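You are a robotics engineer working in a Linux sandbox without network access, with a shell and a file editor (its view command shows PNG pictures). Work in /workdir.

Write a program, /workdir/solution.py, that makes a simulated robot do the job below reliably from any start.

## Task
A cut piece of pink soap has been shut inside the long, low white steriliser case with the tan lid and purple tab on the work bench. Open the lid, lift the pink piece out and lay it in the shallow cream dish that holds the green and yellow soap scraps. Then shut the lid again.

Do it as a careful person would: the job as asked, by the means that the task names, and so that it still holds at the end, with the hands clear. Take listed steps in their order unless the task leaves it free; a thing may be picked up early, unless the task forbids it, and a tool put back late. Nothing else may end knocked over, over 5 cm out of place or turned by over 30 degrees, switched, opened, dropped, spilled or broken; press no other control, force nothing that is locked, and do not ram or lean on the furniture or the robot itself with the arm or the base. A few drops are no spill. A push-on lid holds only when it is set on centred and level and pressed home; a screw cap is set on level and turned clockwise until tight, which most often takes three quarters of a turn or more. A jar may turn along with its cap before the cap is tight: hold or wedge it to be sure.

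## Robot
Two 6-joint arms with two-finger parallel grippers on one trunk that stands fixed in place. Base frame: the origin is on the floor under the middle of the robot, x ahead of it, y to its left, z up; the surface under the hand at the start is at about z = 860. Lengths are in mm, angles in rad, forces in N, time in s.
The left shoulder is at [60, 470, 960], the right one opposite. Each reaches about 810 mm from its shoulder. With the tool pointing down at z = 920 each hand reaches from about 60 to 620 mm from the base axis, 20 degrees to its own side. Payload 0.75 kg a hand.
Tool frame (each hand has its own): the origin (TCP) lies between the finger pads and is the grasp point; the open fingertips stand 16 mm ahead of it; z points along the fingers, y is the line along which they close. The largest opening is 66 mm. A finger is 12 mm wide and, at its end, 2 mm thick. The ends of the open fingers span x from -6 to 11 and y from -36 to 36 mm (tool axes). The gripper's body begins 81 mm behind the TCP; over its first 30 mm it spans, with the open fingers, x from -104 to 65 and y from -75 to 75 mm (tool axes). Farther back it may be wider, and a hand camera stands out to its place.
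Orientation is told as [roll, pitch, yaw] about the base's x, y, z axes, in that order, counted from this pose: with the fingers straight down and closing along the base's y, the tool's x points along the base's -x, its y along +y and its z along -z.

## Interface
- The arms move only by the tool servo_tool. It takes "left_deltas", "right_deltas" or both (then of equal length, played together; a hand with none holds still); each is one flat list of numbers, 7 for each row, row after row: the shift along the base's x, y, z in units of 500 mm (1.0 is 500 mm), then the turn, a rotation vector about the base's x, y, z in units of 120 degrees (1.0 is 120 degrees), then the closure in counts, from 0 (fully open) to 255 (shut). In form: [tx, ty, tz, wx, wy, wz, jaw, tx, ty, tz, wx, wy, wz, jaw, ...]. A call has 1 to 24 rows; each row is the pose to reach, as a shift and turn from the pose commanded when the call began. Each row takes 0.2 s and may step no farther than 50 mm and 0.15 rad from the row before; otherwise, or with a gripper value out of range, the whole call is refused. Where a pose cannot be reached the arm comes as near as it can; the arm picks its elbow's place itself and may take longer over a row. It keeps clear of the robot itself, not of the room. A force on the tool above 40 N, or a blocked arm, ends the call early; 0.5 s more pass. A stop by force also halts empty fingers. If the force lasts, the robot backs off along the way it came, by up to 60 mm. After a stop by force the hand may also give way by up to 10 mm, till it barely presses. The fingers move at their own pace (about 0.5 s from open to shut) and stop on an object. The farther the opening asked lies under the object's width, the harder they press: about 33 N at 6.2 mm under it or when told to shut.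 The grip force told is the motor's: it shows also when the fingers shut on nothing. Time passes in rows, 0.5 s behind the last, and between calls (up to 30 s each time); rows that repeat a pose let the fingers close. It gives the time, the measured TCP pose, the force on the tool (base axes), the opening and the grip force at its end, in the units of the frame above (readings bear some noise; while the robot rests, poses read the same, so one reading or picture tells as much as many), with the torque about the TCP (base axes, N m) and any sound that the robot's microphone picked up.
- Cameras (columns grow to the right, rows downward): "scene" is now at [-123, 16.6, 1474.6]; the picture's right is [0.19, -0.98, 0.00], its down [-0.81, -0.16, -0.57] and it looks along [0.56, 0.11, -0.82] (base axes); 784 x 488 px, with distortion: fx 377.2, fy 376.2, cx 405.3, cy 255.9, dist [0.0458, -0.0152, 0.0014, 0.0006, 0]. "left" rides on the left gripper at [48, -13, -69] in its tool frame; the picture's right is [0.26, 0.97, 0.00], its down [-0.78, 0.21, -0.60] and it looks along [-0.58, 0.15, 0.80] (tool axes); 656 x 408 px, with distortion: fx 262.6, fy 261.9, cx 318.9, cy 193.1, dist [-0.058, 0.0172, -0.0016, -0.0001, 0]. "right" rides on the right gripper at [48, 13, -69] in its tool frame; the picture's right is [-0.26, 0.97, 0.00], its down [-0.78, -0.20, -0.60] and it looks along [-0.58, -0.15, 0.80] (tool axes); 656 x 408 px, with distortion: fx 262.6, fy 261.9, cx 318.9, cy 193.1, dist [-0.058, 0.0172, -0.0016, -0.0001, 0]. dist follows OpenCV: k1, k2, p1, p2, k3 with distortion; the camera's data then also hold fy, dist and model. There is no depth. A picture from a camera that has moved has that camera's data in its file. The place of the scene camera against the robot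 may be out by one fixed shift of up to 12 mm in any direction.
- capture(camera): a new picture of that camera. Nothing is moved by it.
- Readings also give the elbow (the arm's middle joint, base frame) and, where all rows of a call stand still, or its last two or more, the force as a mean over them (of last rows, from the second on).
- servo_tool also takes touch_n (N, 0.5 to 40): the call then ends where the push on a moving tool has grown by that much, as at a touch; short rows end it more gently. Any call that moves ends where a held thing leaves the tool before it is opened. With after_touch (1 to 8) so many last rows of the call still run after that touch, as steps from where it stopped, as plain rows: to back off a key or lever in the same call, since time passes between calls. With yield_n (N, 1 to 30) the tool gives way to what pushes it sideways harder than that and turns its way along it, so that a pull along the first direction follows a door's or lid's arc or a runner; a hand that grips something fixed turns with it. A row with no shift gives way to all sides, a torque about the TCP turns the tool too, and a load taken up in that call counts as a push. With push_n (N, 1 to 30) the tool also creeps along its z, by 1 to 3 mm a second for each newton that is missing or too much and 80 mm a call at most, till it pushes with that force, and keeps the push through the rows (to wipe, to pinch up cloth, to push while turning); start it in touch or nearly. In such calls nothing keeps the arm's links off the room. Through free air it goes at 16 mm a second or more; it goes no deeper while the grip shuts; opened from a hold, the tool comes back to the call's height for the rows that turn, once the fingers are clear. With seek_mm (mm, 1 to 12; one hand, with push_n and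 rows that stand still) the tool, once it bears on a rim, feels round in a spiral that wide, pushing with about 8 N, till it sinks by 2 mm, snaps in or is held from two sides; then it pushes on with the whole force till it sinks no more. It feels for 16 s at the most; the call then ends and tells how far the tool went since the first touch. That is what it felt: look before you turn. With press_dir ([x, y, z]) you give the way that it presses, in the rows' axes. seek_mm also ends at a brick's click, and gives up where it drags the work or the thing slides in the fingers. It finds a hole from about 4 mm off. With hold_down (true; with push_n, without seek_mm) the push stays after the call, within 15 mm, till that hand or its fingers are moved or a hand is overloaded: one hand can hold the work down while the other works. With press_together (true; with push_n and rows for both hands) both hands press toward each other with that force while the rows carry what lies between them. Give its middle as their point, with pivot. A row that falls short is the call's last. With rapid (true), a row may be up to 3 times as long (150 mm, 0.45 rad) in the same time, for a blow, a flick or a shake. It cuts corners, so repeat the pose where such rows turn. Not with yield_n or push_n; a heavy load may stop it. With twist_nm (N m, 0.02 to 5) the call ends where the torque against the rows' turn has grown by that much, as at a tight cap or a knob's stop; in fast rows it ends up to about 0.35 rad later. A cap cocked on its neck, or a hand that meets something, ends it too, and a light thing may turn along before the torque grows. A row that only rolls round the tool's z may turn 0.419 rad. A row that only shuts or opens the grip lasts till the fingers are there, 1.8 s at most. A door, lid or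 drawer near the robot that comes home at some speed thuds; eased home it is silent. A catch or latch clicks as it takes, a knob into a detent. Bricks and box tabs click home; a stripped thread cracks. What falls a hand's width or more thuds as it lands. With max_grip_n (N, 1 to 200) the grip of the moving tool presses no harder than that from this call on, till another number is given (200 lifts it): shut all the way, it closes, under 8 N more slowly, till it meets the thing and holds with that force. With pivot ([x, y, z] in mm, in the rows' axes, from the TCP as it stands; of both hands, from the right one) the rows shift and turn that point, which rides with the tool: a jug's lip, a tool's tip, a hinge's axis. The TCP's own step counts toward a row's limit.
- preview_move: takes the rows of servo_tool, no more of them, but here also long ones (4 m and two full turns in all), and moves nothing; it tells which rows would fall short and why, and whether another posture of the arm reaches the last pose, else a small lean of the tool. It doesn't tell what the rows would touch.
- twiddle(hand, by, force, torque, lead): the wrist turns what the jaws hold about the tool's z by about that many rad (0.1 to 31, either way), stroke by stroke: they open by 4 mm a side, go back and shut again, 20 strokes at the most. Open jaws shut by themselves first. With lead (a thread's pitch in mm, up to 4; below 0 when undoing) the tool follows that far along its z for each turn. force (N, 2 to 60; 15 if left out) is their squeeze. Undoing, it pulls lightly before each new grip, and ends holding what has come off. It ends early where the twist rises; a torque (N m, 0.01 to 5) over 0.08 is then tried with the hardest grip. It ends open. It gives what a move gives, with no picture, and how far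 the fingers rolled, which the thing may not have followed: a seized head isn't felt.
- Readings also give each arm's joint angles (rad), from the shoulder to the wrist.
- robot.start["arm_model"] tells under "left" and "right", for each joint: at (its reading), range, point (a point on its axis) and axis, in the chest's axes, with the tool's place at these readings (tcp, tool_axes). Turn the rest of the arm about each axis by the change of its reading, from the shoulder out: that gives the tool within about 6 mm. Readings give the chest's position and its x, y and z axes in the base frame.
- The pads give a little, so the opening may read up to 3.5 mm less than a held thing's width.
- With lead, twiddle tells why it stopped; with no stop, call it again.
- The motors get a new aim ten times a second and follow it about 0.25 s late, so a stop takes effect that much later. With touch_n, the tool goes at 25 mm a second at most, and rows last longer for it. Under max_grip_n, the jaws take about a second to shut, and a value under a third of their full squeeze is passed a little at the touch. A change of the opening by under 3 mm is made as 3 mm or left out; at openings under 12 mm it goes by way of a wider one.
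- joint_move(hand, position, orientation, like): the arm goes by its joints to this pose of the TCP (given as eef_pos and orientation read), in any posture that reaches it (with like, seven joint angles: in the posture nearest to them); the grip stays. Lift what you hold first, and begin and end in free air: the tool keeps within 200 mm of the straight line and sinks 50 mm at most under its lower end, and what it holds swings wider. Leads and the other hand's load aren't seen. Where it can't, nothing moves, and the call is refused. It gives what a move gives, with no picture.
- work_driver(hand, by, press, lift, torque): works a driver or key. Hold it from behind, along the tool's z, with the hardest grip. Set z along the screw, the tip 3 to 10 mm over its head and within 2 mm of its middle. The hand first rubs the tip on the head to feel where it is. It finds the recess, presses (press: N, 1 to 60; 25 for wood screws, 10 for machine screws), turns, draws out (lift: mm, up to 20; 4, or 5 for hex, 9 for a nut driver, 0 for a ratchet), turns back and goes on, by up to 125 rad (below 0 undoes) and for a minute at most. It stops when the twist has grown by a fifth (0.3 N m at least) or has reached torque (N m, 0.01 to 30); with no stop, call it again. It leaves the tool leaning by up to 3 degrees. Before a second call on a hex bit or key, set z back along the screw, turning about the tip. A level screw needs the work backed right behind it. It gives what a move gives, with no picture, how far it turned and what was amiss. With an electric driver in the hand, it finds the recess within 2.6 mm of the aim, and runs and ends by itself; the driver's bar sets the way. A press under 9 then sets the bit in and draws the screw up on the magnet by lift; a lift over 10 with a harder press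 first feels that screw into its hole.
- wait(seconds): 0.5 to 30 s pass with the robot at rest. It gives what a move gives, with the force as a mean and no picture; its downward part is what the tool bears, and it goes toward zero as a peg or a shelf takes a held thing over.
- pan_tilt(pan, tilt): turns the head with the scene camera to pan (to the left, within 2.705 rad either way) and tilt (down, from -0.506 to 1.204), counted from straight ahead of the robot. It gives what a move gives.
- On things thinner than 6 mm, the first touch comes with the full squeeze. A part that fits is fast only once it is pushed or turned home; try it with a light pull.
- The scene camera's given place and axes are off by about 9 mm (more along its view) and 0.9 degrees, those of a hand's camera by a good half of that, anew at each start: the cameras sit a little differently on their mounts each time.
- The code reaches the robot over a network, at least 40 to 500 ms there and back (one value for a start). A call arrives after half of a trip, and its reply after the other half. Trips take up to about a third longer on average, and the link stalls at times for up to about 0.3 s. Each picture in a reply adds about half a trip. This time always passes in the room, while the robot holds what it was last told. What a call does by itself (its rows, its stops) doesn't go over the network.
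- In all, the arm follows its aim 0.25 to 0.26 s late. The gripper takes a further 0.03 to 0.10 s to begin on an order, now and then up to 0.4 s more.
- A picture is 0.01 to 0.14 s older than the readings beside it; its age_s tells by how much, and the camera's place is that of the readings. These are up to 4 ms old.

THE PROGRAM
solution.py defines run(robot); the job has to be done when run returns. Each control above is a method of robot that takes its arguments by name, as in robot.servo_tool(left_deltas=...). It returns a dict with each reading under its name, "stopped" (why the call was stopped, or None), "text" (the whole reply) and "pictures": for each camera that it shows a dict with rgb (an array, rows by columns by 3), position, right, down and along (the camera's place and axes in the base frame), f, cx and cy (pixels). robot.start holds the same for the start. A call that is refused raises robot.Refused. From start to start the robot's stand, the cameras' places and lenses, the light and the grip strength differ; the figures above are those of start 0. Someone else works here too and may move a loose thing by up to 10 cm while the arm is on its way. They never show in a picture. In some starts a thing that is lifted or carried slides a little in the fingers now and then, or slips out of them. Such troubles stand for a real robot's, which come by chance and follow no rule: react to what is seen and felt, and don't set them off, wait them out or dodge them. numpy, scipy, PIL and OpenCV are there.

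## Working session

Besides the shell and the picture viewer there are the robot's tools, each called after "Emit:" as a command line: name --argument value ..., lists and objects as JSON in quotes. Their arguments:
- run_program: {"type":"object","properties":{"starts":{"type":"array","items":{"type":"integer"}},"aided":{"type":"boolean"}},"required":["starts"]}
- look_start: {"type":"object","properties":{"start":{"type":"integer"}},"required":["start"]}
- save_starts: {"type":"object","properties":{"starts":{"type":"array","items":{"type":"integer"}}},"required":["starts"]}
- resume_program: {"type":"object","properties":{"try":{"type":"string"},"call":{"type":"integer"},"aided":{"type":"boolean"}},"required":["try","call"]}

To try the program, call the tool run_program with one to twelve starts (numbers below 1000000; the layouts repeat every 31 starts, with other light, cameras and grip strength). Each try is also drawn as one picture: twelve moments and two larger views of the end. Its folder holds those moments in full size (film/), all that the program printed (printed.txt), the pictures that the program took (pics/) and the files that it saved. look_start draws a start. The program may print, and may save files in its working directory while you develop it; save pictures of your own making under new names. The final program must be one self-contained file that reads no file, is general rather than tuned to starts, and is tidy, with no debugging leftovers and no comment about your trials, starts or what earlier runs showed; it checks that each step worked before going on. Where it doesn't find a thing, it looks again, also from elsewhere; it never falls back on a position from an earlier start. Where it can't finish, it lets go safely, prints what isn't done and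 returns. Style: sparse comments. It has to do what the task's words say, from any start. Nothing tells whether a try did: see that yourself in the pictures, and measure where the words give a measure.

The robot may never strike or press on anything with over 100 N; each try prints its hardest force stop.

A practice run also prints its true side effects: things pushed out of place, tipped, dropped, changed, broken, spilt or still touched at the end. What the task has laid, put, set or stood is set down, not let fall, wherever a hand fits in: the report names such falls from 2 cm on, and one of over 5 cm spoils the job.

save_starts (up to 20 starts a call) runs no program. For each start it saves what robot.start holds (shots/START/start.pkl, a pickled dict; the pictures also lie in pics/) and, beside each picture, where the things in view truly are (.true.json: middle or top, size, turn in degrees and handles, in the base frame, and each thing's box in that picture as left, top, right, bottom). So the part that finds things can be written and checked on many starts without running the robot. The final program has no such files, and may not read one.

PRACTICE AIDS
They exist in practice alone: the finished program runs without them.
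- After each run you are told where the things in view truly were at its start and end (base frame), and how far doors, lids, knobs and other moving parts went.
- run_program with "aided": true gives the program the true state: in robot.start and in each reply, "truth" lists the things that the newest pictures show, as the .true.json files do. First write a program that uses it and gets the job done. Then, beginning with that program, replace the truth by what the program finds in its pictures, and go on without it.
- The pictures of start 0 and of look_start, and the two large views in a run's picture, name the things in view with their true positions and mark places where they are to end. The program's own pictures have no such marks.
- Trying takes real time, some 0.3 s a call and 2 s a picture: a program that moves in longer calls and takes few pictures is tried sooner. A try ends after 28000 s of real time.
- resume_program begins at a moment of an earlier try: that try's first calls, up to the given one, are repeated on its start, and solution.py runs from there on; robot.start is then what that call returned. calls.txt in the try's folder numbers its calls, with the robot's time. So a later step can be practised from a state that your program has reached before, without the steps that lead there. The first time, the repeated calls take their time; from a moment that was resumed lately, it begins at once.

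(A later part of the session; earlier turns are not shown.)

```bash
cd /workdir; python3 -c "
import json,pickle,os
for s in range(34):
    if not os.path.exists(f'shots/{s}'): continue
    t=json.load(open(f'shots/{s}/pics/000_scene.true.json'))['things']
    st=pickle.load(open(f'shots/{s}/start.pkl','rb'))
    d={}
    for x in t: d.setdefault(x['name'],[]).append(x)
    l=d['uv steriliser lid'][0]; b=d['uv steriliser box'][0]; di=d['soap scrap dish'][0]
    print(s,'box',b['centre'],b['yaw'],b['size'],'h',l['handles'],'dish',di['centre'],di['yaw'],[ (x['centre'],x['yaw']) for x in d.get('soap scrap',[])])
    P=st['pictures']
    print('     L',st['left_eef_pos'],'R',st['right_eef_pos'],st['head pan, tilt'],P['scene']['position'],P['scene']['f'],P['left']['f'],P['left']['rgb'].shape, P['scene']['rgb'].shape)
"
```

```text
0 box [416.0, 100.0, 897.0] -90.0 [235.0, 150.0, 74.0] h [[379.0, 100.0, 955.0]] dish [370.0, -170.0, 867.0] 90.0 [([370.0, -170.0, 868.0], -93.0), ([367.0, -220.0, 868.0], -85.0)]
     L [260.0, 129.6, 1155.8] R [281.0, -73.3, 1154.1] [0.195, 0.969] [-123.    16.6 1474.6] 377.2 262.6 (408, 656, 3) (488, 784, 3)
1 box [416.0, 50.0, 897.0] -90.0 [235.0, 150.0, 74.0] h [[379.0, 50.0, 955.0]] dish [370.0, -220.0, 867.0] 90.0 [([370.0, -220.0, 868.0], -93.0), ([367.0, -270.0, 868.0], -85.0)]
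     L [271.7, 102.4, 1155.5] R [258.2, -131.7, 1155.8] [-0.005, 0.881] [-1.1470e+02 -4.0000e-01  1.4823e+03] 329.2 262.6 (408, 656, 3) (488, 784, 3)
2 box [466.0, 100.0, 897.0] -90.0 [235.0, 150.0, 74.0] h [[429.0, 100.0, 955.0]] dish [420.0, -170.0, 867.0] 90.0 [([420.0, -170.0, 868.0], -93.0), ([417.0, -220.0, 868.0], -85.0)]
     L [258.4, 133.2, 1155.6] R [278.0, -83.8, 1154.9] [-0.209, 0.967] [-123.   -17.8 1474.8] 322.0 262.6 (408, 656, 3) (488, 784, 3)
3 box [416.0, 100.0, 897.0] -90.0 [235.0, 150.0, 74.0] h [[379.0, 100.0, 955.0]] dish [370.0, -170.0, 867.0] 90.0 [([370.0, -170.0, 868.0], -93.0), ([367.0, -220.0, 868.0], -85.0)]
     L [257.6, 134.3, 1155.3] R [276.7, -87.8, 1154.8] [-0.101, 0.819] [-110.9   -9.8 1488.2] 304.1 262.6 (408, 656, 3) (488, 784, 3)
4 box [416.0, 50.0, 897.0] -90.0 [235.0, 150.0, 74.0] h [[379.0, 50.0, 955.0]] dish [370.0, -220.0, 867.0] 90.0 [([370.0, -220.0, 868.0], -93.0), ([367.0, -270.0, 868.0], -85.0)]
     L [271.0, 105.0, 1155.2] R [262.8, -123.3, 1155.8] [0.122, 0.789] [-109.2   12.  1491.1] 421.6 262.6 (408, 656, 3) (488, 784, 3)
5 box [466.0, 100.0, 897.0] -90.0 [235.0, 150.0, 74.0] h [[429.0, 100.0, 955.0]] dish [420.0, -170.0, 867.0] 90.0 [([420.0, -170.0, 868.0], -93.0), ([417.0, -220.0, 868.0], -85.0)]
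     L [255.6, 138.0, 1155.5] R [269.7, -106.4, 1155.5] [0.169, 0.728] [-106.2   17.3 1497.2] 382.3 262.6 (408, 656, 3) (488, 784, 3)
6 box [416.0, 100.0, 897.0] -90.0 [235.0, 150.0, 74.0] h [[379.0, 100.0, 955.0]] dish [370.0, -170.0, 867.0] 90.0 [([367.0, -220.0, 868.0], -85.0), ([370.0, -170.0, 868.0], -93.0)]
     L [295.5, 196.4, 1156.6] R [300.9, -470.2, 1158.3] [-0.04, 0.812] [-110.    -4.  1488.9] 407.5 262.6 (408, 656, 3) (488, 784, 3)
7 box [416.0, 50.0, 897.0] -90.0 [235.0, 150.0, 74.0] h [[379.0, 50.0, 955.0]] dish [370.0, -220.0, 867.0] 90.0 [([370.0, -220.0, 868.0], -93.0), ([367.0, -270.0, 868.0], -85.0)]
     L [257.8, 133.4, 1155.8] R [271.0, -103.8, 1155.6] [-0.028, 0.855] [-112.9   -2.6 1484.8] 410.1 262.6 (408, 656, 3) (488, 784, 3)
8 box [466.0, 100.0, 897.0] -90.0 [235.0, 150.0, 74.0] h [[429.0, 100.0, 955.0]] dish [420.0, -170.0, 867.0] 90.0 [([420.0, -170.0, 868.0], -93.0), ([417.0, -220.0, 868.0], -85.0)]
     L [254.4, 139.5, 1155.4] R [280.7, -74.3, 1155.0] [-0.229, 0.742] [-108.2  -23.1 1495.9] 306.4 262.6 (408, 656, 3) (488, 784, 3)
9 box [416.0, 100.0, 897.0] -90.0 [235.0, 150.0, 74.0] h [[379.0, 100.0, 955.0]] dish [370.0, -170.0, 867.0] 90.0 [([370.0, -170.0, 868.0], -93.0), ([367.0, -220.0, 868.0], -85.0)]
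     L [305.2, 180.7, 1181.2] R [277.4, -86.0, 1155.2] [-0.19, 0.752] [-107.9  -19.1 1494.8] 357.7 262.6 (408, 656, 3) (488, 784, 3)
10 box [416.0, 50.0, 897.0] -90.0 [235.0, 150.0, 74.0] h [[379.0, 50.0, 955.0]] dish [370.0, -220.0, 867.0] 90.0 [([370.0, -220.0, 868.0], -93.0), ([367.0, -270.0, 868.0], -85.0)]
     L [265.0, 119.0, 1155.9] R [257.4, -133.6, 1155.3] [0.206, 0.815] [-112.2   19.9 1488.5] 310.9 262.6 (408, 656, 3) (488, 784, 3)
11 box [466.0, 100.0, 897.0] -90.0 [235.0, 150.0, 74.0] h [[429.0, 100.0, 955.0]] dish [420.0, -170.0, 867.0] 90.0 [([417.0, -220.0, 868.0], -85.0), ([420.0, -170.0, 868.0], -93.0)]
     L [262.4, 124.9, 1155.6] R [300.6, -470.8, 1157.9] [0.047, 0.937] [-119.     4.2 1477.2] 343.1 262.6 (408, 656, 3) (488, 784, 3)
12 box [416.0, 100.0, 897.0] -90.0 [235.0, 150.0, 74.0] h [[379.0, 100.0, 955.0]] dish [370.0, -170.0, 867.0] 90.0 [([370.0, -170.0, 868.0], -93.0), ([367.0, -220.0, 868.0], -85.0)]
     L [306.3, 179.4, 1155.8] R [277.8, -84.2, 1154.9] [0.063, 0.672] [-101.8    6.5 1503.1] 337.5 262.6 (408, 656, 3) (488, 784, 3)
13 box [416.0, 50.0, 897.0] -90.0 [235.0, 150.0, 74.0] h [[379.0, 50.0, 955.0]] dish [370.0, -220.0, 867.0] 90.0 [([370.0, -220.0, 868.0], -93.0), ([367.0, -270.0, 868.0], -85.0)]
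     L [274.4, 95.7, 1154.6] R [254.7, -138.9, 1156.2] [-0.063, 0.941] [-119.3   -5.4 1477. ] 408.9 262.6 (408, 656, 3) (488, 784, 3)
14 box [466.0, 100.0, 897.0] -90.0 [235.0, 150.0, 74.0] h [[429.0, 100.0, 955.0]] dish [420.0, -170.0, 867.0] 90.0 [([420.0, -170.0, 868.0], -93.0), ([417.0, -220.0, 868.0], -85.0)]
     L [254.8, 139.3, 1155.3] R [267.7, -111.7, 1155.3] [-0.197, 0.78] [-109.8  -19.4 1492.1] 324.1 262.6 (408, 656, 3) (488, 784, 3)
15 box [416.0, 100.0, 897.0] -90.0 [235.0, 150.0, 74.0] h [[379.0, 100.0, 955.0]] dish [370.0, -170.0, 867.0] 90.0 [([367.0, -220.0, 868.0], -85.0), ([370.0, -170.0, 868.0], -93.0)]
     L [304.8, 181.5, 1156.4] R [300.7, -470.5, 1157.9] [0.023, 0.623] [ -99.2    2.4 1508.3] 342.8 262.6 (408, 656, 3) (488, 784, 3)
16 box [416.0, 50.0, 897.0] -90.0 [235.0, 150.0, 74.0] h [[379.0, 50.0, 955.0]] dish [370.0, -220.0, 867.0] 90.0 [([370.0, -220.0, 868.0], -93.0), ([367.0, -270.0, 868.0], -85.0)]
     L [270.1, 107.1, 1155.3] R [254.0, -139.6, 1156.0] [-0.073, 0.67] [-101.9   -7.8 1503.2] 331.1 262.6 (408, 656, 3) (488, 784, 3)
17 box [466.0, 100.0, 897.0] -90.0 [235.0, 150.0, 74.0] h [[429.0, 100.0, 955.0]] dish [420.0, -170.0, 867.0] 90.0 [([420.0, -170.0, 868.0], -93.0), ([417.0, -220.0, 868.0], -85.0)]
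     L [256.1, 136.6, 1156.1] R [278.5, -82.8, 1154.9] [-0.195, 0.881] [-116.4  -17.8 1482.3] 338.0 262.6 (408, 656, 3) (488, 784, 3)
18 box [416.0, 100.0, 897.0] -90.0 [235.0, 150.0, 74.0] h [[379.0, 100.0, 955.0]] dish [370.0, -170.0, 867.0] 90.0 [([367.0, -220.0, 868.0], -85.0), ([370.0, -170.0, 868.0], -93.0)]
     L [308.5, 176.1, 1155.4] R [300.5, -470.2, 1158.8] [-0.314, 0.653] [-105.9  -32.8 1505.2] 308.2 262.6 (408, 656, 3) (488, 784, 3)
19 box [416.0, 50.0, 897.0] -90.0 [235.0, 150.0, 74.0] h [[379.0, 50.0, 955.0]] dish [370.0, -220.0, 867.0] 90.0 [([370.0, -220.0, 868.0], -93.0), ([367.0, -270.0, 868.0], -85.0)]
     L [261.8, 125.3, 1155.6] R [267.9, -111.7, 1155.0] [-0.236, 0.803] [-111.9  -22.7 1489.8] 348.1 262.6 (408, 656, 3) (488, 784, 3)
20 box [466.0, 100.0, 897.0] -90.0 [235.0, 150.0, 74.0] h [[429.0, 100.0, 955.0]] dish [420.0, -170.0, 867.0] 90.0 [([417.0, -220.0, 868.0], -85.0), ([420.0, -170.0, 868.0], -93.0)]
     L [263.3, 122.7, 1155.6] R [300.7, -469.7, 1158.5] [-0.141, 0.922] [-118.5  -12.7 1478.7] 359.2 262.6 (408, 656, 3) (488, 784, 3)
21 box [466.0, 100.0, 897.0] -90.0 [235.0, 150.0, 74.0] h [[429.0, 100.0, 955.0]] dish [420.0, -170.0, 867.0] 90.0 [([417.0, -220.0, 868.0], -85.0), ([420.0, -170.0, 868.0], -93.0)]
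     L [299.8, 189.2, 1155.6] R [300.7, -469.7, 1158.0] [0.082, 0.845] [-112.4    7.7 1485.7] 380.7 262.6 (408, 656, 3) (488, 784, 3)
22 box [466.0, 100.0, 897.0] -90.0 [235.0, 150.0, 74.0] h [[429.0, 100.0, 955.0]] dish [420.0, -170.0, 867.0] 90.0 [([420.0, -170.0, 868.0], -93.0), ([417.0, -220.0, 868.0], -85.0)]
     L [259.5, 130.0, 1155.4] R [270.1, -105.9, 1154.8] [0.108, 0.747] [-106.4   11.  1495.4] 310.3 262.6 (408, 656, 3) (488, 784, 3)
23 box [466.0, 100.0, 897.0] -90.0 [235.0, 150.0, 74.0] h [[429.0, 100.0, 955.0]] dish [420.0, -170.0, 867.0] 90.0 [([420.0, -170.0, 868.0], -93.0), ([417.0, -220.0, 868.0], -85.0)]
     L [294.1, 197.3, 1156.4] R [273.3, -96.6, 1155.6] [0.08, 0.901] [-116.3    7.2 1480.7] 316.1 262.6 (408, 656, 3) (488, 784, 3)
24 box [466.0, 100.0, 897.0] -90.0 [235.0, 150.0, 74.0] h [[429.0, 100.0, 955.0]] dish [420.0, -170.0, 867.0] 90.0 [([420.0, -170.0, 868.0], -93.0), ([417.0, -220.0, 868.0], -85.0)]
     L [266.4, 115.9, 1155.7] R [280.6, -74.4, 1154.2] [0.141, 0.778] [-108.7   13.9 1492.1] 315.2 262.6 (408, 656, 3) (488, 784, 3)
25 box [466.0, 100.0, 897.0] -90.0 [235.0, 150.0, 74.0] h [[429.0, 100.0, 955.0]] dish [420.0, -170.0, 867.0] 90.0 [([417.0, -220.0, 868.0], -85.0), ([420.0, -170.0, 868.0], -93.0)]
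     L [299.2, 189.6, 1156.4] R [300.6, -469.8, 1158.5] [-0.244, 0.649] [-103.6  -25.9 1505.5] 312.8 262.6 (408, 656, 3) (488, 784, 3)
26 box [466.0, 100.0, 897.0] -90.0 [235.0, 150.0, 74.0] h [[429.0, 100.0, 955.0]] dish [420.0, -170.0, 867.0] 90.0 [([420.0, -170.0, 868.0], -93.0), ([417.0, -220.0, 868.0], -85.0)]
     L [299.8, 188.5, 1155.8] R [272.3, -100.7, 1155.4] [-0.279, 0.637] [-104.   -29.5 1506.8] 352.1 262.6 (408, 656, 3) (488, 784, 3)
27 box [466.0, 100.0, 897.0] -90.0 [235.0, 150.0, 74.0] h [[429.0, 100.0, 955.0]] dish [420.0, -170.0, 867.0] 90.0 [([420.0, -170.0, 868.0], -93.0), ([417.0, -220.0, 868.0], -85.0)]
     L [267.1, 113.9, 1154.9] R [279.4, -79.3, 1155.3] [0.169, 0.915] [-118.4   15.2 1479.4] 334.7 262.6 (408, 656, 3) (488, 784, 3)
28 box [466.0, 100.0, 897.0] -90.0 [235.0, 150.0, 74.0] h [[429.0, 100.0, 955.0]] dish [420.0, -170.0, 867.0] 90.0 [([420.0, -170.0, 868.0], -93.0), ([417.0, -220.0, 868.0], -85.0)]
     L [301.5, 186.0, 1155.7] R [279.8, -78.2, 1154.6] [-0.218, 0.815] [-112.4  -21.  1488.6] 407.6 262.6 (408, 656, 3) (488, 784, 3)
29 box [466.0, 100.0, 897.0] -90.0 [235.0, 150.0, 74.0] h [[429.0, 100.0, 955.0]] dish [420.0, -170.0, 867.0] 90.0 [([417.0, -220.0, 868.0], -85.0), ([420.0, -170.0, 868.0], -93.0)]
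     L [293.8, 198.4, 1156.2] R [300.3, -469.9, 1158.3] [-0.223, 0.775] [-109.9  -22.  1492.5] 337.4 262.6 (408, 656, 3) (488, 784, 3)
30 box [466.0, 100.0, 897.0] -90.0 [235.0, 150.0, 74.0] h [[429.0, 100.0, 955.0]] dish [420.0, -170.0, 867.0] 90.0 [([420.0, -170.0, 868.0], -93.0), ([417.0, -220.0, 868.0], -85.0)]
     L [256.2, 136.9, 1155.7] R [276.3, -89.2, 1154.7] [-0.021, 0.904] [-116.5   -1.9 1480.2] 386.0 262.6 (408, 656, 3) (488, 784, 3)
31 box [416.0, 100.0, 897.0] -90.0 [235.0, 150.0, 74.0] h [[379.0, 100.0, 955.0]] dish [370.0, -170.0, 867.0] 90.0 [([370.0, -170.0, 868.0], -93.0), ([367.0, -220.0, 868.0], -85.0)]
     L [294.9, 197.3, 1155.8] R [277.4, -85.7, 1155.1] [0.096, 0.948] [-120.1    8.3 1476.4] 361.7 262.6 (408, 656, 3) (488, 784, 3)
32 box [416.0, 50.0, 897.0] -90.0 [235.0, 150.0, 74.0] h [[379.0, 50.0, 955.0]] dish [370.0, -220.0, 867.0] 90.0 [([370.0, -220.0, 868.0], -93.0), ([367.0, -270.0, 868.0], -85.0)]
     L [272.7, 99.2, 1155.1] R [263.2, -121.3, 1155.5] [-0.243, 0.984] [-125.1  -20.2 1473.3] 364.3 262.6 (408, 656, 3) (488, 784, 3)
33 box [466.0, 100.0, 897.0] -90.0 [235.0, 150.0, 74.0] h [[429.0, 100.0, 955.0]] dish [420.0, -170.0, 867.0] 90.0 [([417.0, -220.0, 868.0], -85.0), ([420.0, -170.0, 868.0], -93.0)]
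     L [263.4, 122.5, 1155.5] R [300.6, -469.9, 1158.2] [0.269, 0.944] [-122.7   23.2 1476.6] 368.2 262.6 (408, 656, 3) (488, 784, 3)
```

```bash
cd /workdir; python3 -c "
from PIL import Image
import json
W=Image.new('RGB',(1500,1200))
k=0
for s,c in [(4,'scene'),(6,'scene'),(0,'left'),(6,'left'),(0,'right'),(9,'left')]:
    t=json.load(open(f'shots/{s}/pics/000_{c}.true.json'))['things']
    b=[x for x in t if x['name']=='uv steriliser box'][0]['box']
    cx,cy=(b[0]+b[2])/2,(b[1]+b[3])/2
    w=(b[2]-b[0])*0.65; h=w*400/750
    im=Image.open(f'shots/{s}/pics/000_{c}.png').convert('RGB').crop((cx-w,cy-h*1.2,cx+w,cy+h*0.8)).resize((750,400),Image.BICUBIC)
    W.paste(im,((k%2)*750,(k//2)*400));k+=1
W.save('view/z.png')
"; cat shots/0/pics/000_left.true.json
```

```text
{"time_s": 0.0, "things": [{"name": "uv steriliser lid", "centre": [430.0, 100.0, 939.0], "handles": [[379.0, 100.0, 955.0]], "moves": "turns", "axis": [0.0, 1.0, 0.0], "pivot": [490.0, 100.0, 938.0], "now": -0.0, "shut_open": [0.0, 105.0], "box": [198, 145, 355, 234]}, {"name": "soap scrap dish", "centre": [370.0, -170.0, 867.0], "size": [170.0, 80.0, 14.0], "yaw": 90.0, "tilt": 0, "foot_top_z": [860.0, 874.0], "box": [-14, 28, 149, 125]}, {"name": "uv steriliser start button", "centre": [357.0, 25.0, 934.0], "handles": [[357.0, 25.0, 938.0]], "moves": "slides", "axis": [0.0, 0.0, -1.0], "now": -0.0, "shut_open": [0.0, 3.0], "box": [199, 118, 217, 128]}, {"name": "uv steriliser box", "centre": [416.0, 100.0, 897.0], "size": [235.0, 150.0, 74.0], "yaw": -90.0, "tilt": 0, "foot_top_z": [860.0, 934.0], "box": [173, 91, 362, 223]}, {"name": "soap scrap", "centre": [370.0, -170.0, 868.0], "size": [30.0, 48.0, 11.0], "yaw": -93.0, "tilt": 0, "foot_top_z": [863.0, 874.0], "box": [59, 59, 92, 102]}, {"name": "soap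 scrap", "centre": [367.0, -220.0, 868.0], "size": [30.0, 48.0, 11.0], "yaw": -85.0, "tilt": 0, "foot_top_z": [863.0, 874.0], "box": [10, 46, 54, 90]}, {"name": "uv steriliser box cord", "centre": [530.0, 75.0, 877.0], "corners": [[492.0, 160.0, 884.0], [537.0, 29.0, 883.0], [610.0, 60.0, 893.0], [492.0, 160.0, 884.0]], "top_z": 893.0, "box": [218, 214, 237, 245]}, {"name": "rechargeable battery", "centre": [570.0, -55.0, 870.0], "size": [50.0, 13.0, 13.0], "yaw": -174.0, "tilt": 0, "foot_top_z": [863.0, 876.0]}, {"name": "rechargeable battery", "centre": [570.0, -100.0, 870.0], "size": [50.0, 13.0, 13.0], "yaw": -177.0, "tilt": 0, "foot_top_z": [863.0, 876.0]}, {"name": "battery tray", "centre": [570.0, -100.0, 868.0], "size": [150.0, 85.0, 16.0], "yaw": -90.0, "tilt": 0, "foot_top_z": [860.0, 876.0]}, {"name": "rechargeable battery", "centre": [570.0, -145.0, 870.0], "size": [50.0, 13.0, 13.0], "yaw": -180.0, "tilt": 0, "foot_top_z": [863.0, 876.0]}, {"name": "battery", "centre": [540.0, -255.0, 867.0], "size": [50.0, 13.0, 13.0], "yaw": 95.0, "tilt": 0, "foot_top_z": [860.0, 873.0]}, {"name": "reading glasses", "centre": [550.0, 300.0, 868.0], "size": [131.0, 39.0, 18.0], "yaw": 98.0, "tilt": 0, "foot_top_z": [859.0, 877.0], "box": [332, 226, 395, 244]}, {"name": "baby soother", "centre": [610.0, 35.0, 878.0], "size": [44.0, 32.0, 36.0], "yaw": 110.0, "tilt": 0, "foot_top_z": [860.0, 896.0], "box": [212, 226, 235, 246]}]}
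```

View /workdir/view/z.png

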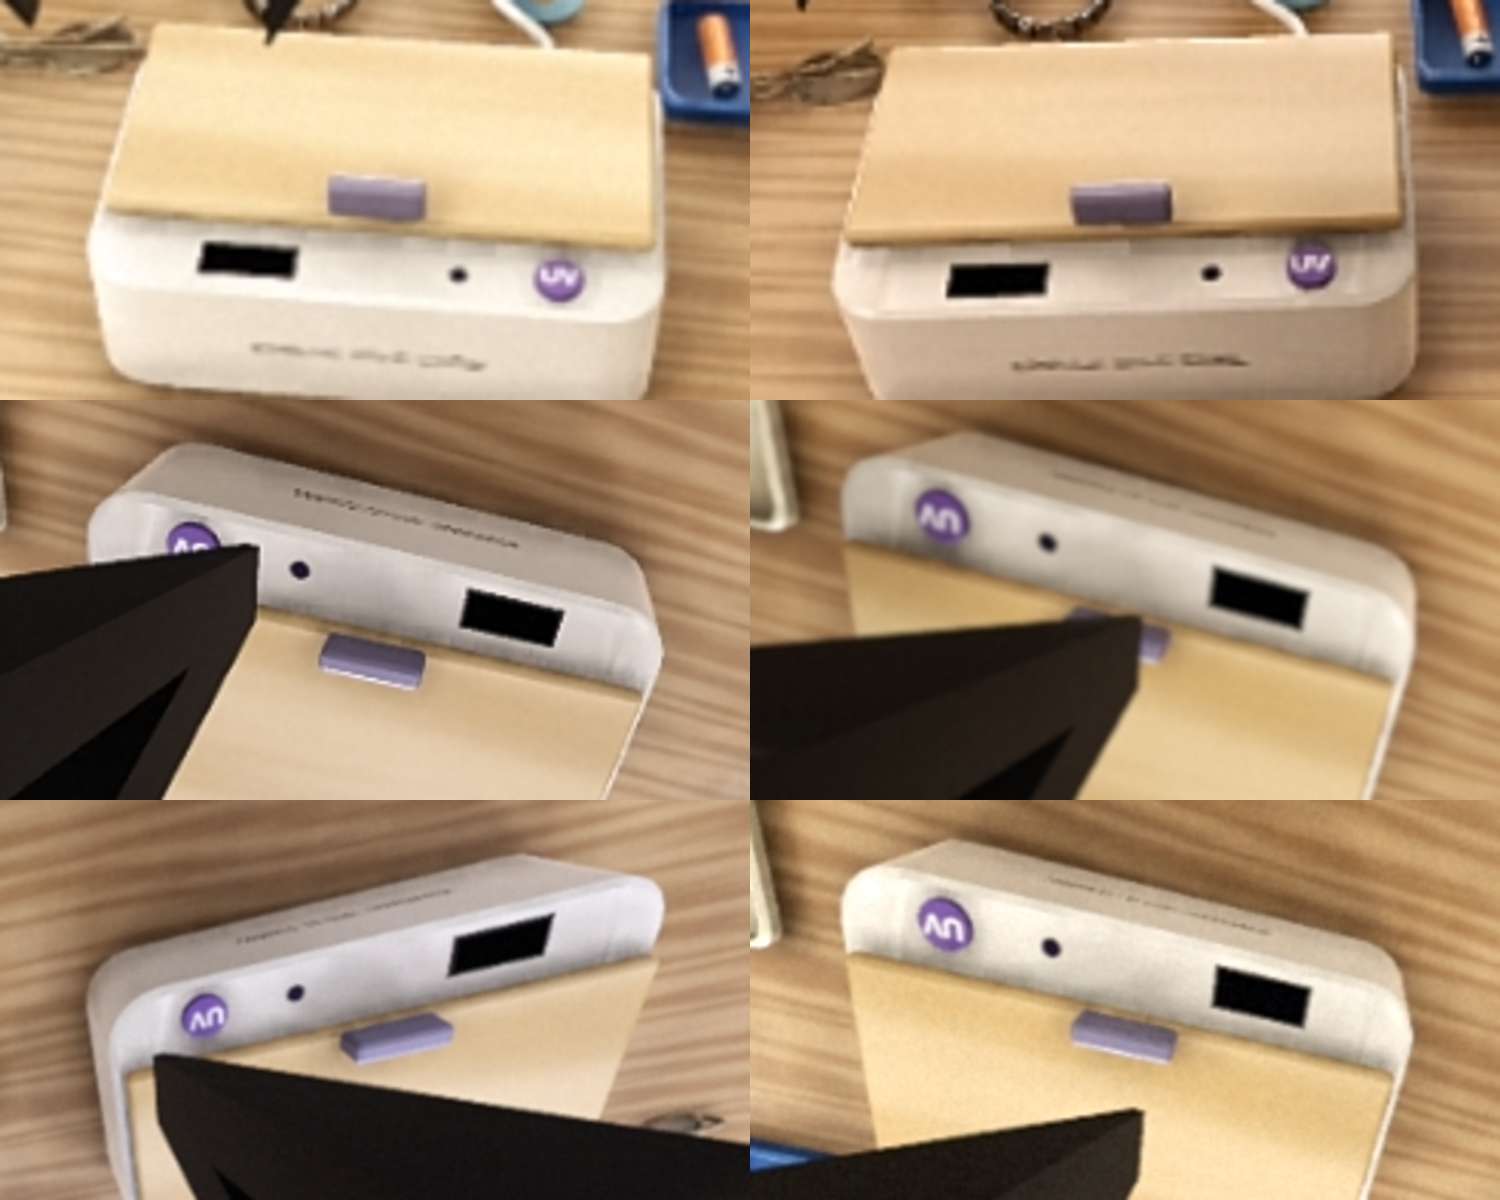

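```bash
mkdir -p /workdir/dev && cd /workdir && cat > dev/base.py <<'EOF'
import numpy as np, cv2, pickle, time
from scipy.spatial.transform import Rotation as Rot
DOWN = np.diag([-1.0, 1.0, -1.0])
def rv(v): return Rot.from_rotvec(np.asarray(v, float)).as_matrix()
def Rx(d): return rv([np.radians(d), 0, 0])
def Ry(d): return rv([0, np.radians(d), 0])
def Rz(d): return rv([0, 0, np.radians(d)])
def logR(R): return Rot.from_matrix(R).as_rotvec()
def pose_of(r, h):
    return np.array(r[h + '_eef_pos'], float), Rot.from_euler('xyz', r[h + '_orientation']).as_matrix() @ DOWN
class Dev:
    def __init__(s, robot):
        s.robot = robot; s.r = robot.start; s.jaw = {'left': 0, 'right': 0}; s.n = 0; s.log = []
    def pose(s, h): return pose_of(s.r, h)
    def show(s, h, tag=''):
        r = s.r
        print(tag, 't', r['time'], h, r[h+'_eef_pos'], np.degrees(r[h+'_orientation']).round(1), 'F', r[h+'_contact_force'], 'gap', r[h+'_finger_gap'], r[h+'_finger_force'], 'q', r[h+'_joint angles'], 'stop', r['stopped'])
    def path(s, h, poses, jaw=None, step=30, astep=0.1, hold=1, **kw):
        if jaw is not None: s.jaw[h] = jaw
        p0, R0 = s.pose(h); rows = []; pp, Rp = p0, R0
        for p, R in poses:
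            p = np.array(p, float); w = logR(R @ Rp.T)
            n = max(1, int(np.ceil(max(np.linalg.norm(p - pp) / step, np.linalg.norm(w) / astep))))
            for i in range(1, n + 1):
                rows.append((pp + (p - pp) * i / n, rv(w * i / n) @ Rp))
            pp, Rp = p, R
        rows += [rows[-1]] * hold
        while rows:
            part, rows = rows[:24], rows[24:]
            flat = []
            for p, R in part:
                flat += list((p - p0) / 500) + list(logR(R @ R0.T) / np.radians(120)) + [s.jaw[h]]
            s.r = s.robot.servo_tool(**{h + '_deltas': [float(x) for x in flat]}, **kw)
            p0, R0 = part[-1]
            if s.r['stopped']: break
        return s.r
    def go(s, h, p, R, **kw): return s.path(h, [(p, R)], **kw)
    def snap(s, cam, name):
        r = s.robot.capture(camera=cam)
        d = {k: v for k, v in r.items() if k != 'pictures'}
        d['pic'] = dict(r['pictures'][cam]); d['pic']['rgb'] = np.array(d['pic']['rgb']); d['state'] = {k: v for k, v in s.r.items() if k != 'pictures'}
        pickle.dump(d, open(f'{name}.pkl', 'wb'))
        return r
    def truth(s, name):
        return [t for t in s.r.get('truth', []) if t['name'] == name]
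EOF
cat > dev/e1.py <<'EOF'
def run(robot):
    d = Dev(robot)
    print([k for k in robot.start]); print(robot.start.get('truth'))
    tab = np.array([379., 100, 955])
    t0=time.time()
    d.go('right', [300, -330, 1150], DOWN); d.show('right'); print(time.time()-t0)
    print(d.r['text']); print(list(d.r), list(d.r['pictures']))
    for i, (off, R) in enumerate([([0,0,120], DOWN), ([0,0,60], DOWN), ([-40,0,50], Ry(-30)@DOWN), ([-50,0,30], Ry(-55)@DOWN), ([30,50,80], Rz(-50)@DOWN), ([60,0,110], DOWN)]):
        d.go('left', tab + off, R); d.show('left', f'{tab+off}')
        d.go('left', tab + off, R); d.show('left', f'{tab+off}')
        r = d.snap('left', f'v{i}')
        print(time.time()-t0)
    print(r['text']); print(list(r))
    d.snap('scene', 'sc')
EOF
cat dev/base.py dev/e1.py > solution.py
```

```text
(no output)
```

Emit:
run_program --starts '[0]' --aided true

```text
start 0: the program ran to its end; ended at 28 s after 20 calls; force stops 0; side effects: none; picture: runs/003_start0/film.png
truly, at the start (base frame, mm): uv steriliser lid middle [430.0, 100.0, 939.0], turned to -0.0 degrees (shut 0.0, open 105.0); soap scrap dish middle [370.0, -170.0, 867.0], turned 90.0 degrees; uv steriliser start button middle [357.0, 25.0, 934.0], slid to -0.0 (shut 0.0, open 3.0); uv steriliser box middle [416.0, 100.0, 897.0], turned -90.0 degrees; soap scrap middle [370.0, -170.0, 868.0], turned -93.0 degrees; soap scrap middle [367.0, -220.0, 868.0], turned -85.0 degrees; uv steriliser box cord middle [530.0, 75.0, 877.0]; rechargeable battery middle [570.0, -55.0, 870.0], turned -174.0 degrees; rechargeable battery middle [570.0, -100.0, 870.0], turned -177.0 degrees; battery tray middle [570.0, -100.0, 868.0], turned -90.0 degrees; rechargeable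 battery middle [570.0, -145.0, 870.0], turned -180.0 degrees; battery middle [540.0, -255.0, 867.0], turned 95.0 degrees; reading glasses middle [550.0, 300.0, 868.0], turned 98.0 degrees; baby soother middle [610.0, 35.0, 878.0], turned 110.0 degrees
truly, at the end (base frame, mm): uv steriliser lid middle [430.0, 100.0, 939.0], turned to -0.0 degrees (shut 0.0, open 105.0); soap scrap dish middle [370.0, -170.0, 867.0], turned 90.0 degrees; uv steriliser start button middle [357.0, 25.0, 934.0], slid to -0.0 (shut 0.0, open 3.0); uv steriliser box middle [416.0, 100.0, 897.0], turned -90.0 degrees; uv steriliser box cord middle [530.0, 75.0, 877.0]; baby soother middle [610.0, 35.0, 878.0], turned 110.0 degrees; link bracelet middle [610.0, 165.0, 865.0], turned 90.0 degrees; uv steriliser box plug middle [640.0, 60.0, 881.0], turned -89.0 degrees; rechargeable battery middle [570.0, -55.0, 870.0], turned -174.0 degrees; furred tap aerator middle [625.0, 230.0, 866.0], turned 90.0 degrees; reading glasses middle [550.0, 300.0, 868.0], turned 98.0 degrees; rechargeable battery middle [570.0, -100.0, 870.0], turned -177.0 degrees; soap scrap middle [367.0, -220.0, 868.0], turned -85.0 degrees; battery tray middle [570.0, -100.0, 868.0], turned -90.0 degrees; soap scrap middle [370.0, -170.0, 868.0], turned -93.0 degrees; rechargeable battery middle [570.0, -145.0, 870.0], turned -180.0 degrees
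truly, parts that move: uv steriliser lid turns from 0 (shut) to 105 (open) degrees: -0 at the start, -0 to -0 on the way, -0 at the end; uv steriliser start button slides from 0 (shut) to 3 (open) mm: -0 at the start, -0 to -0 on the way, -0 at the end; battery test button slides from 0 (shut) to 3 (open) mm: -0 at the start, -0 to -0 on the way, -0 at the end; ultrasonic cleaner start button slides from 0 (shut) to 3 (open) mm: -0 at the start, -0 to -0 on the way, -0 at the end; bench inner left top drawer slides from 0 (shut) to 347 (open) mm: 0 at the start, 0 to 0 on the way, 0 at the end
r_gap', 'left_finger_force', 'left_joint angles', 'left_elbow', 'right_eef_pos', 'right_orientation', 'right_contact_force', 'right_wrist_torque', 'right_finger_gap', 'right_finger_force', 'right_joint angles', 'right_elbow', "right joints allow a turn about the tool's z of", 'chest position', 'chest axes', 'head pan, tilt', 'truth', 'pictures'] []
[ 379.  100. 1075.] t 4.9 left [376.8, 102.1, 1076.5] [0.1 0.1 0.3] F [-12.6, 13.5, -6.7] gap 65.9 0.1 q [0.86, 0.508, 0.0, 0.782, 0.002, 1.855, 0.864] stop None
[ 379.  100. 1075.] t 6.2 left [379.5, 99.5, 1074.5] [-0.4 -0.1 -0.2] F [-6.2, 5.7, -0.5] gap 65.9 0.0 q [0.857, 0.515, 0.0, 0.777, 0.005, 1.845, 0.853] stop None
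14.545884132385254
[ 379.  100. 1015.] t 8.2 left [380.0, 99.6, 1000.8] [ 1.2  1.2 -0.2] F [14.6, -19.1, 4.9] gap 65.9 0.0 q [0.857, 0.497, 0.0, 1.056, 0.003, 1.618, 0.853] stop None
[ 379.  100. 1015.] t 9.4 left [380.2, 100.8, 1011.3] [0.4 0.2 0.1] F [5.8, -6.0, -3.6] gap 65.9 0.1 q [0.857, 0.476, 0.0, 1.056, -0.002, 1.618, 0.859] stop None
21.701977014541626
[ 339.  100. 1005.] t 12.2 left [338.5, 99.8, 1012.4] [  0.  -30.5  -1.1] F [7.3, -15.8, 2.8] gap 65.9 0.1 q [1.122, 0.188, 0.0, 1.581, -0.513, 1.166, 1.258] stop None
[ 339.  100. 1005.] t 13.5 left [338.6, 99.8, 1012.5] [ -0.8 -30.7   0.4] F [4.3, -8.3, 3.9] gap 65.9 0.1 q [1.124, 0.187, 0.0, 1.583, -0.518, 1.164, 1.285] stop None
32.53048038482666
[329. 100. 985.] t 16.1 left [328.3, 100.0, 990.7] [ -1.8 -55.    0.7] F [1.6, -2.4, 3.2] gap 65.9 0.0 q [1.292, 0.187, 0.0, 1.862, -1.101, 1.068, 1.852] stop None
[329. 100. 985.] t 17.3 left [328.3, 102.1, 984.2] [  0.6 -55.3  -0.4] F [-1.1, 9.4, 0.8] gap 65.9 0.1 q [1.295, 0.206, 0.0, 1.864, -1.108, 1.087, 1.861] stop None
43.29708695411682
[ 409.  150. 1035.] t 21.5 left [407.9, 148.4, 1032.2] [ -0.1   0.2 -49.5] F [-14.3, 11.2, -7.3] gap 65.9 0.0 q [0.745, 0.414, 0.0, 1.086, 0.0, 1.646, -0.119] stop None
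[ 409.  150. 1035.] t 22.8 left [409.2, 149.0, 1035.3] [ -0.1   0.3 -50. ] F [-15.3, 12.3, -9.6] gap 65.9 0.0 q [0.744, 0.419, 0.0, 1.068, 0.002, 1.662, -0.131] stop None
56.18935441970825
[ 439.  100. 1065.] t 26.0 left [438.7, 106.9, 1062.1] [ 0.4 -0.1 -5.2] F [-1.9, 2.7, 1.8] gap 65.9 0.0 q [0.766, 0.846, 0.0, 0.209, -0.007, 2.089, 0.672] stop None
[ 439.  100. 1065.] t 27.0 left [437.3, 105.5, 1062.1] [ 0.4 -0.1 -2.3] F [-1.8, 3.3, 1.8] gap 65.9 0.1 q [0.77, 0.846, 0.0, 0.209, -0.007, 2.091, 0.726] stop None
66.20455956459045
taken
['stopped', 'text', 'taken', 'truth', 'pictures']
```

```bash
cd /workdir; ls . runs/003_start0 runs/003_start0/*/; cut -c1-400 runs/003_start0/printed.txt | head -40; cat runs/003_start0/calls.txt | cut -c1-200 | head
```

```text
.:
dev
pics
runs
shots
solution.py
start0
view

runs/003_start0:
calls.txt
film
film.png
pics
printed.txt
sc.pkl
solution.py
v0.pkl
v1.pkl
v2.pkl
v3.pkl
v4.pkl
v5.pkl

runs/003_start0/film/:
00_0s.png
01_6s.png
02_6s.png
03_12s.png
04_12s.png
05_17s.png
06_17s.png
07_23s.png
08_23s.png
09_28s.png
10_28s.png
11_28s.png

runs/003_start0/pics/:
000_left.json
000_left.png
000_right.json
000_right.png
000_scene.json
000_scene.png
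005_left.json
005_left.png
008_left.json
008_left.png
012_left.json
012_left.png
016_left.json
016_left.png
020_left.json
020_left.png
023_left.json
023_left.png
024_scene.json
024_scene.png
['stopped', 'text', 'time', 'left_eef_pos', 'left_orientation', 'left_contact_force', 'left_wrist_torque', 'left_finger_gap', 'left_finger_force', 'left_joint angles', 'left_elbow', 'right_eef_pos', 'right_orientation', 'right_contact_force', 'right_wrist_torque', 'right_finger_gap', 'right_finger_force', 'right_joint angles', 'right_elbow', 'chest position', 'chest axes', 'head pan, tilt', 'truth
[{'name': 'uv steriliser lid', 'centre': [430.0, 100.0, 939.0], 'handles': [[379.0, 100.0, 955.0]], 'moves': 'turns', 'axis': [0.0, 1.0, 0.0], 'pivot': [490.0, 100.0, 938.0], 'now': -0.0, 'shut_open': [0.0, 105.0]}, {'name': 'soap scrap dish', 'centre': [370.0, -170.0, 867.0], 'size': [170.0, 80.0, 14.0], 'yaw': 90.0, 'tilt': 0, 'foot_top_z': [860.0, 874.0]}, {'name': 'uv steriliser start button',
 t 2.8 right [305.0, -330.9, 1152.4] [ 0.2  0.8 -0.1] F [11.3, 7.4, 10.1] gap 65.9 0.2 q [0.51, -0.206, 0.0, 1.485, 0.01, 1.874, 0.515] stop None
5.116055965423584
time: 2.8
left_eef_pos: [260.0, 129.6, 1155.7]
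left_orientation: [0.01, 0.005, 0.0]
left_contact_force: [0.6, 0.4, -0.1]
left_wrist_torque: [-0.03, 0.1, -0.07]
left_finger_gap: 65.9
left_finger_force: 0.0
left_joint angles: [1.04, 0.206, 0.0, 0.976, 0.0, 1.972, 1.038]
left_elbow: [119.9, 367.0, 1242.1]
right_eef_pos: [305.0, -330.9, 1152.4]
right_orientation: [0.004, 0.014, -0.002]
right_contact_force: [11.3, 7.4, 10.1]
right_wrist_torque: [-0.09, -0.03, -0.02]
right_finger_gap: 65.9
right_finger_force: 0.2
right_joint angles: [0.51, -0.206, 0.0, 1.485, 0.01, 1.874, 0.515]
right_elbow: [57.0, -472.1, 1265.9]
right joints allow a turn about the tool's z of: [2.443, -3.491]
chest position: [-0.1, 0.1, 960.0]
chest axes: [[1.0, 0.0, 0.0], [0.0, 1.0, 0.0], [0.0, 0.0, 1.0]]
head pan, tilt: [0.195, 0.969]
['stopped', 'text', 'time', 'left_eef_pos', 'left_orientation', 'left_contact_force', 'left_wrist_torque', 'left_finger_gap', 'left_finger_force', 'left_joint angles', 'left_elbow', 'right_eef_pos', 'right_orientation', 'right_contact_force', 'right_wrist_torque', 'right_finger_gap', 'right_finger_force', 'right_joint angles', 'right_elbow', "right joints allow a turn about the tool's z of", 'ches
[ 379.  100. 1075.] t 4.9 left [376.8, 102.1, 1076.5] [0.1 0.1 0.3] F [-12.6, 13.5, -6.7] gap 65.9 0.1 q [0.86, 0.508, 0.0, 0.782, 0.002, 1.855, 0.864] stop None
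[ 379.  100. 1075.] t 6.2 left [379.5, 99.5, 1074.5] [-0.4 -0.1 -0.2] F [-6.2, 5.7, -0.5] gap 65.9 0.0 q [0.857, 0.515, 0.0, 0.777, 0.005, 1.845, 0.853] stop None
14.545884132385254
[ 379.  100. 1015.] t 8.2 left [380.0, 99.6, 1000.8] [ 1.2  1.2 -0.2] F [14.6, -19.1, 4.9] gap 65.9 0.0 q [0.857, 0.497, 0.0, 1.056, 0.003, 1.618, 0.853] stop None
[ 379.  100. 1015.] t 9.4 left [380.2, 100.8, 1011.3] [0.4 0.2 0.1] F [5.8, -6.0, -3.6] gap 65.9 0.1 q [0.857, 0.476, 0.0, 1.056, -0.002, 1.618, 0.859] stop None
21.701977014541626
[ 339.  100. 1005.] t 12.2 left [338.5, 99.8, 1012.4] [  0.  -30.5  -1.1] F [7.3, -15.8, 2.8] gap 65.9 0.1 q [1.122, 0.188, 0.0, 1.581, -0.513, 1.166, 1.258] stop None
[ 339.  100. 1005.] t 13.5 left [338.6, 99.8, 1012.5] [ -0.8 -30.7   0.4] F [4.3, -8.3, 3.9] gap 65.9 0.1 q [1.124, 0.187, 0.0, 1.583, -0.518, 1.164, 1.285] stop None
32.53048038482666
[329. 100. 985.] t 16.1 left [328.3, 100.0, 990.7] [ -1.8 -55.    0.7] F [1.6, -2.4, 3.2] gap 65.9 0.0 q [1.292, 0.187, 0.0, 1.862, -1.101, 1.068, 1.852] stop None
[329. 100. 985.] t 17.3 left [328.3, 102.1, 984.2] [  0.6 -55.3  -0.4] F [-1.1, 9.4, 0.8] gap 65.9 0.1 q [1.295, 0.206, 0.0, 1.864, -1.108, 1.087, 1.861] stop None
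43.29708695411682
[ 409.  150. 1035.] t 21.5 left [407.9, 148.4, 1032.2] [ -0.1   0.2 -49.5] F [-14.3, 11.2, -7.3] gap 65.9 0.0 q [0.745, 0.414, 0.0, 1.086, 0.0, 1.646, -0.119] stop None
[ 409.  150. 1035.] t 22.8 left [409.2, 149.0, 1035.3] [ -0.1   0.3 -50. ] F [-15.3, 12.3, -9.6] gap 65.9 0.0 q [0.744, 0.419, 0.0, 1.068, 0.002, 1.662, -0.131] stop None
1 2.8 s servo_tool
2 4.9 s servo_tool
3 6.2 s servo_tool
4 6.5 s capture
5 8.2 s servo_tool
6 9.4 s servo_tool
7 9.8 s capture
8 12.2 s servo_tool
9 13.5 s servo_tool
10 13.8 s capture
```

```bash
cd /workdir; cat > dev/mont.py <<'EOF'
import sys
from PIL import Image, ImageDraw
out=sys.argv[1]; cols=int(sys.argv[2]); sc=float(sys.argv[3]); fs=sys.argv[4:]
ims=[Image.open(f).convert('RGB') for f in fs]
w=int(max(i.width for i in ims)*sc); h=int(max(i.height for i in ims)*sc)
W=Image.new('RGB',(w*cols,h*((len(ims)+cols-1)//cols)))
for k,(im,f) in enumerate(zip(ims,fs)):
    im=im.resize((int(im.width*sc),int(im.height*sc)),Image.LANCZOS); ImageDraw.Draw(im).text((4,4),f[-34:],fill=(255,0,0))
    W.paste(im,((k%cols)*w,(k//cols)*h))
W.save(out)
EOF
python3 dev/mont.py view/m.png 2 1.15 runs/003_start0/pics/0{05,08,12,16,20,23}_left.png
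```

```text
(no output)
```

View /workdir/view/m.png

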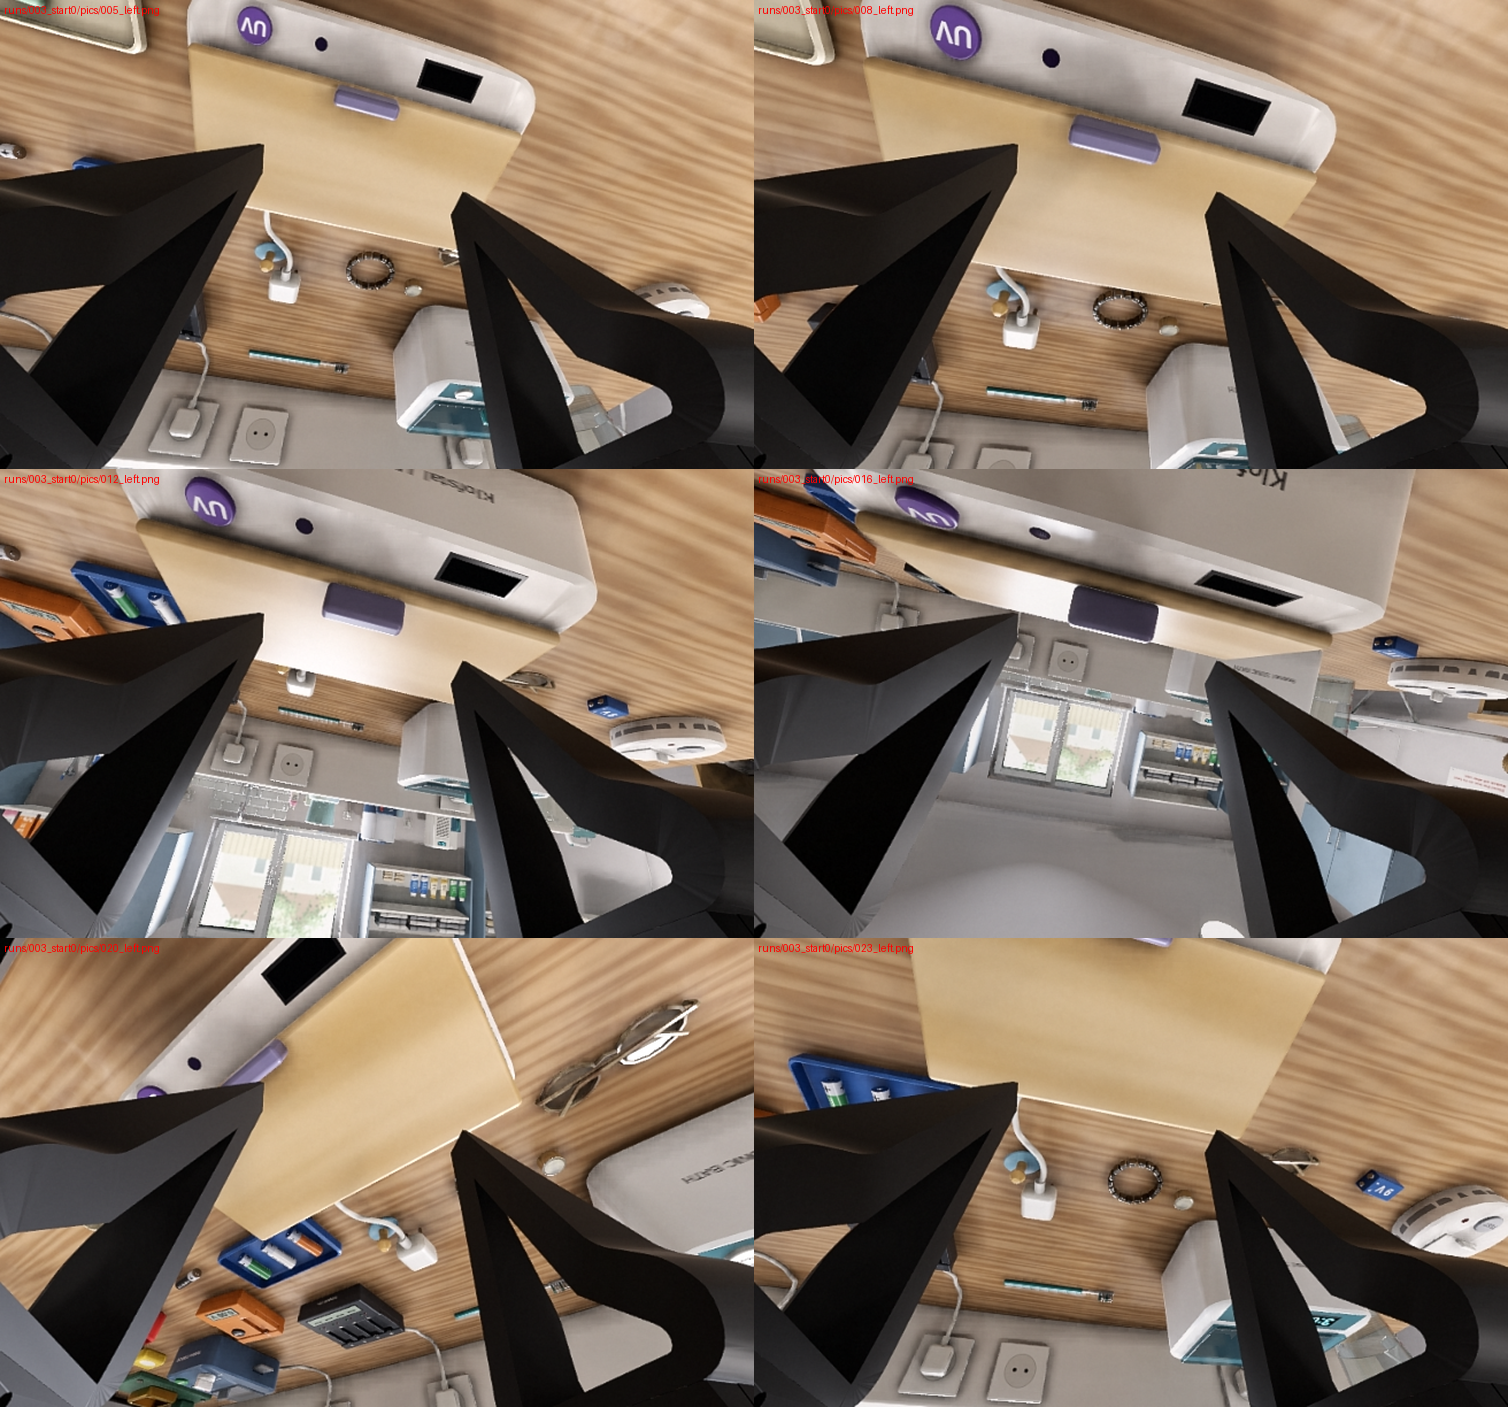

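```bash
cd /workdir; cat > dev/zoom.py <<'EOF'
import sys, numpy as np, cv2
from PIL import Image, ImageDraw
def zoom(im, x0,y0,x1,y1,k,grid=10,gamma=1.0):
    a=np.asarray(im.convert('RGB') if hasattr(im,'convert') else im)[y0:y1,x0:x1]
    a=(255*(a/255.)**gamma).astype(np.uint8)
    z=Image.fromarray(cv2.resize(a,None,fx=k,fy=k,interpolation=cv2.INTER_CUBIC)); d=ImageDraw.Draw(z)
    if grid:
      for x in range((x0//grid+1)*grid,x1,grid):
        for y in range((y0//grid+1)*grid,y1,grid):
            X,Y=(x-x0+.5)*k,(y-y0+.5)*k; d.ellipse([X-1,Y-1,X+1,Y+1],fill=(0,255,0))
        if x%(2*grid)==0: d.text(((x-x0+.5)*k-8,0),str(x),fill=(255,0,0))
      for y in range((y0//grid+1)*grid,y1,grid): d.text((0,(y-y0+.5)*k-5),str(y),fill=(255,0,0))
    return z
if __name__=='__main__':
    f=sys.argv[1]; a=[int(x) for x in sys.argv[2:7]]
    zoom(Image.open(f),*a,gamma=float(sys.argv[7]) if len(sys.argv)>7 else 1).save('view/z.png')
EOF
python3 - <<'EOF'
import sys; sys.path.insert(0,'dev')
from zoom import *
a=zoom(Image.open('runs/003_start0/pics/008_left.png'),80,0,520,210,3)
b=zoom(Image.open('runs/003_start0/pics/012_left.png'),90,0,530,210,3)
W=Image.new('RGB',(1320,1260)); W.paste(a,(0,0)); W.paste(b,(0,630)); W.save('view/z.png')
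EOF
```

```text
(no output)
```

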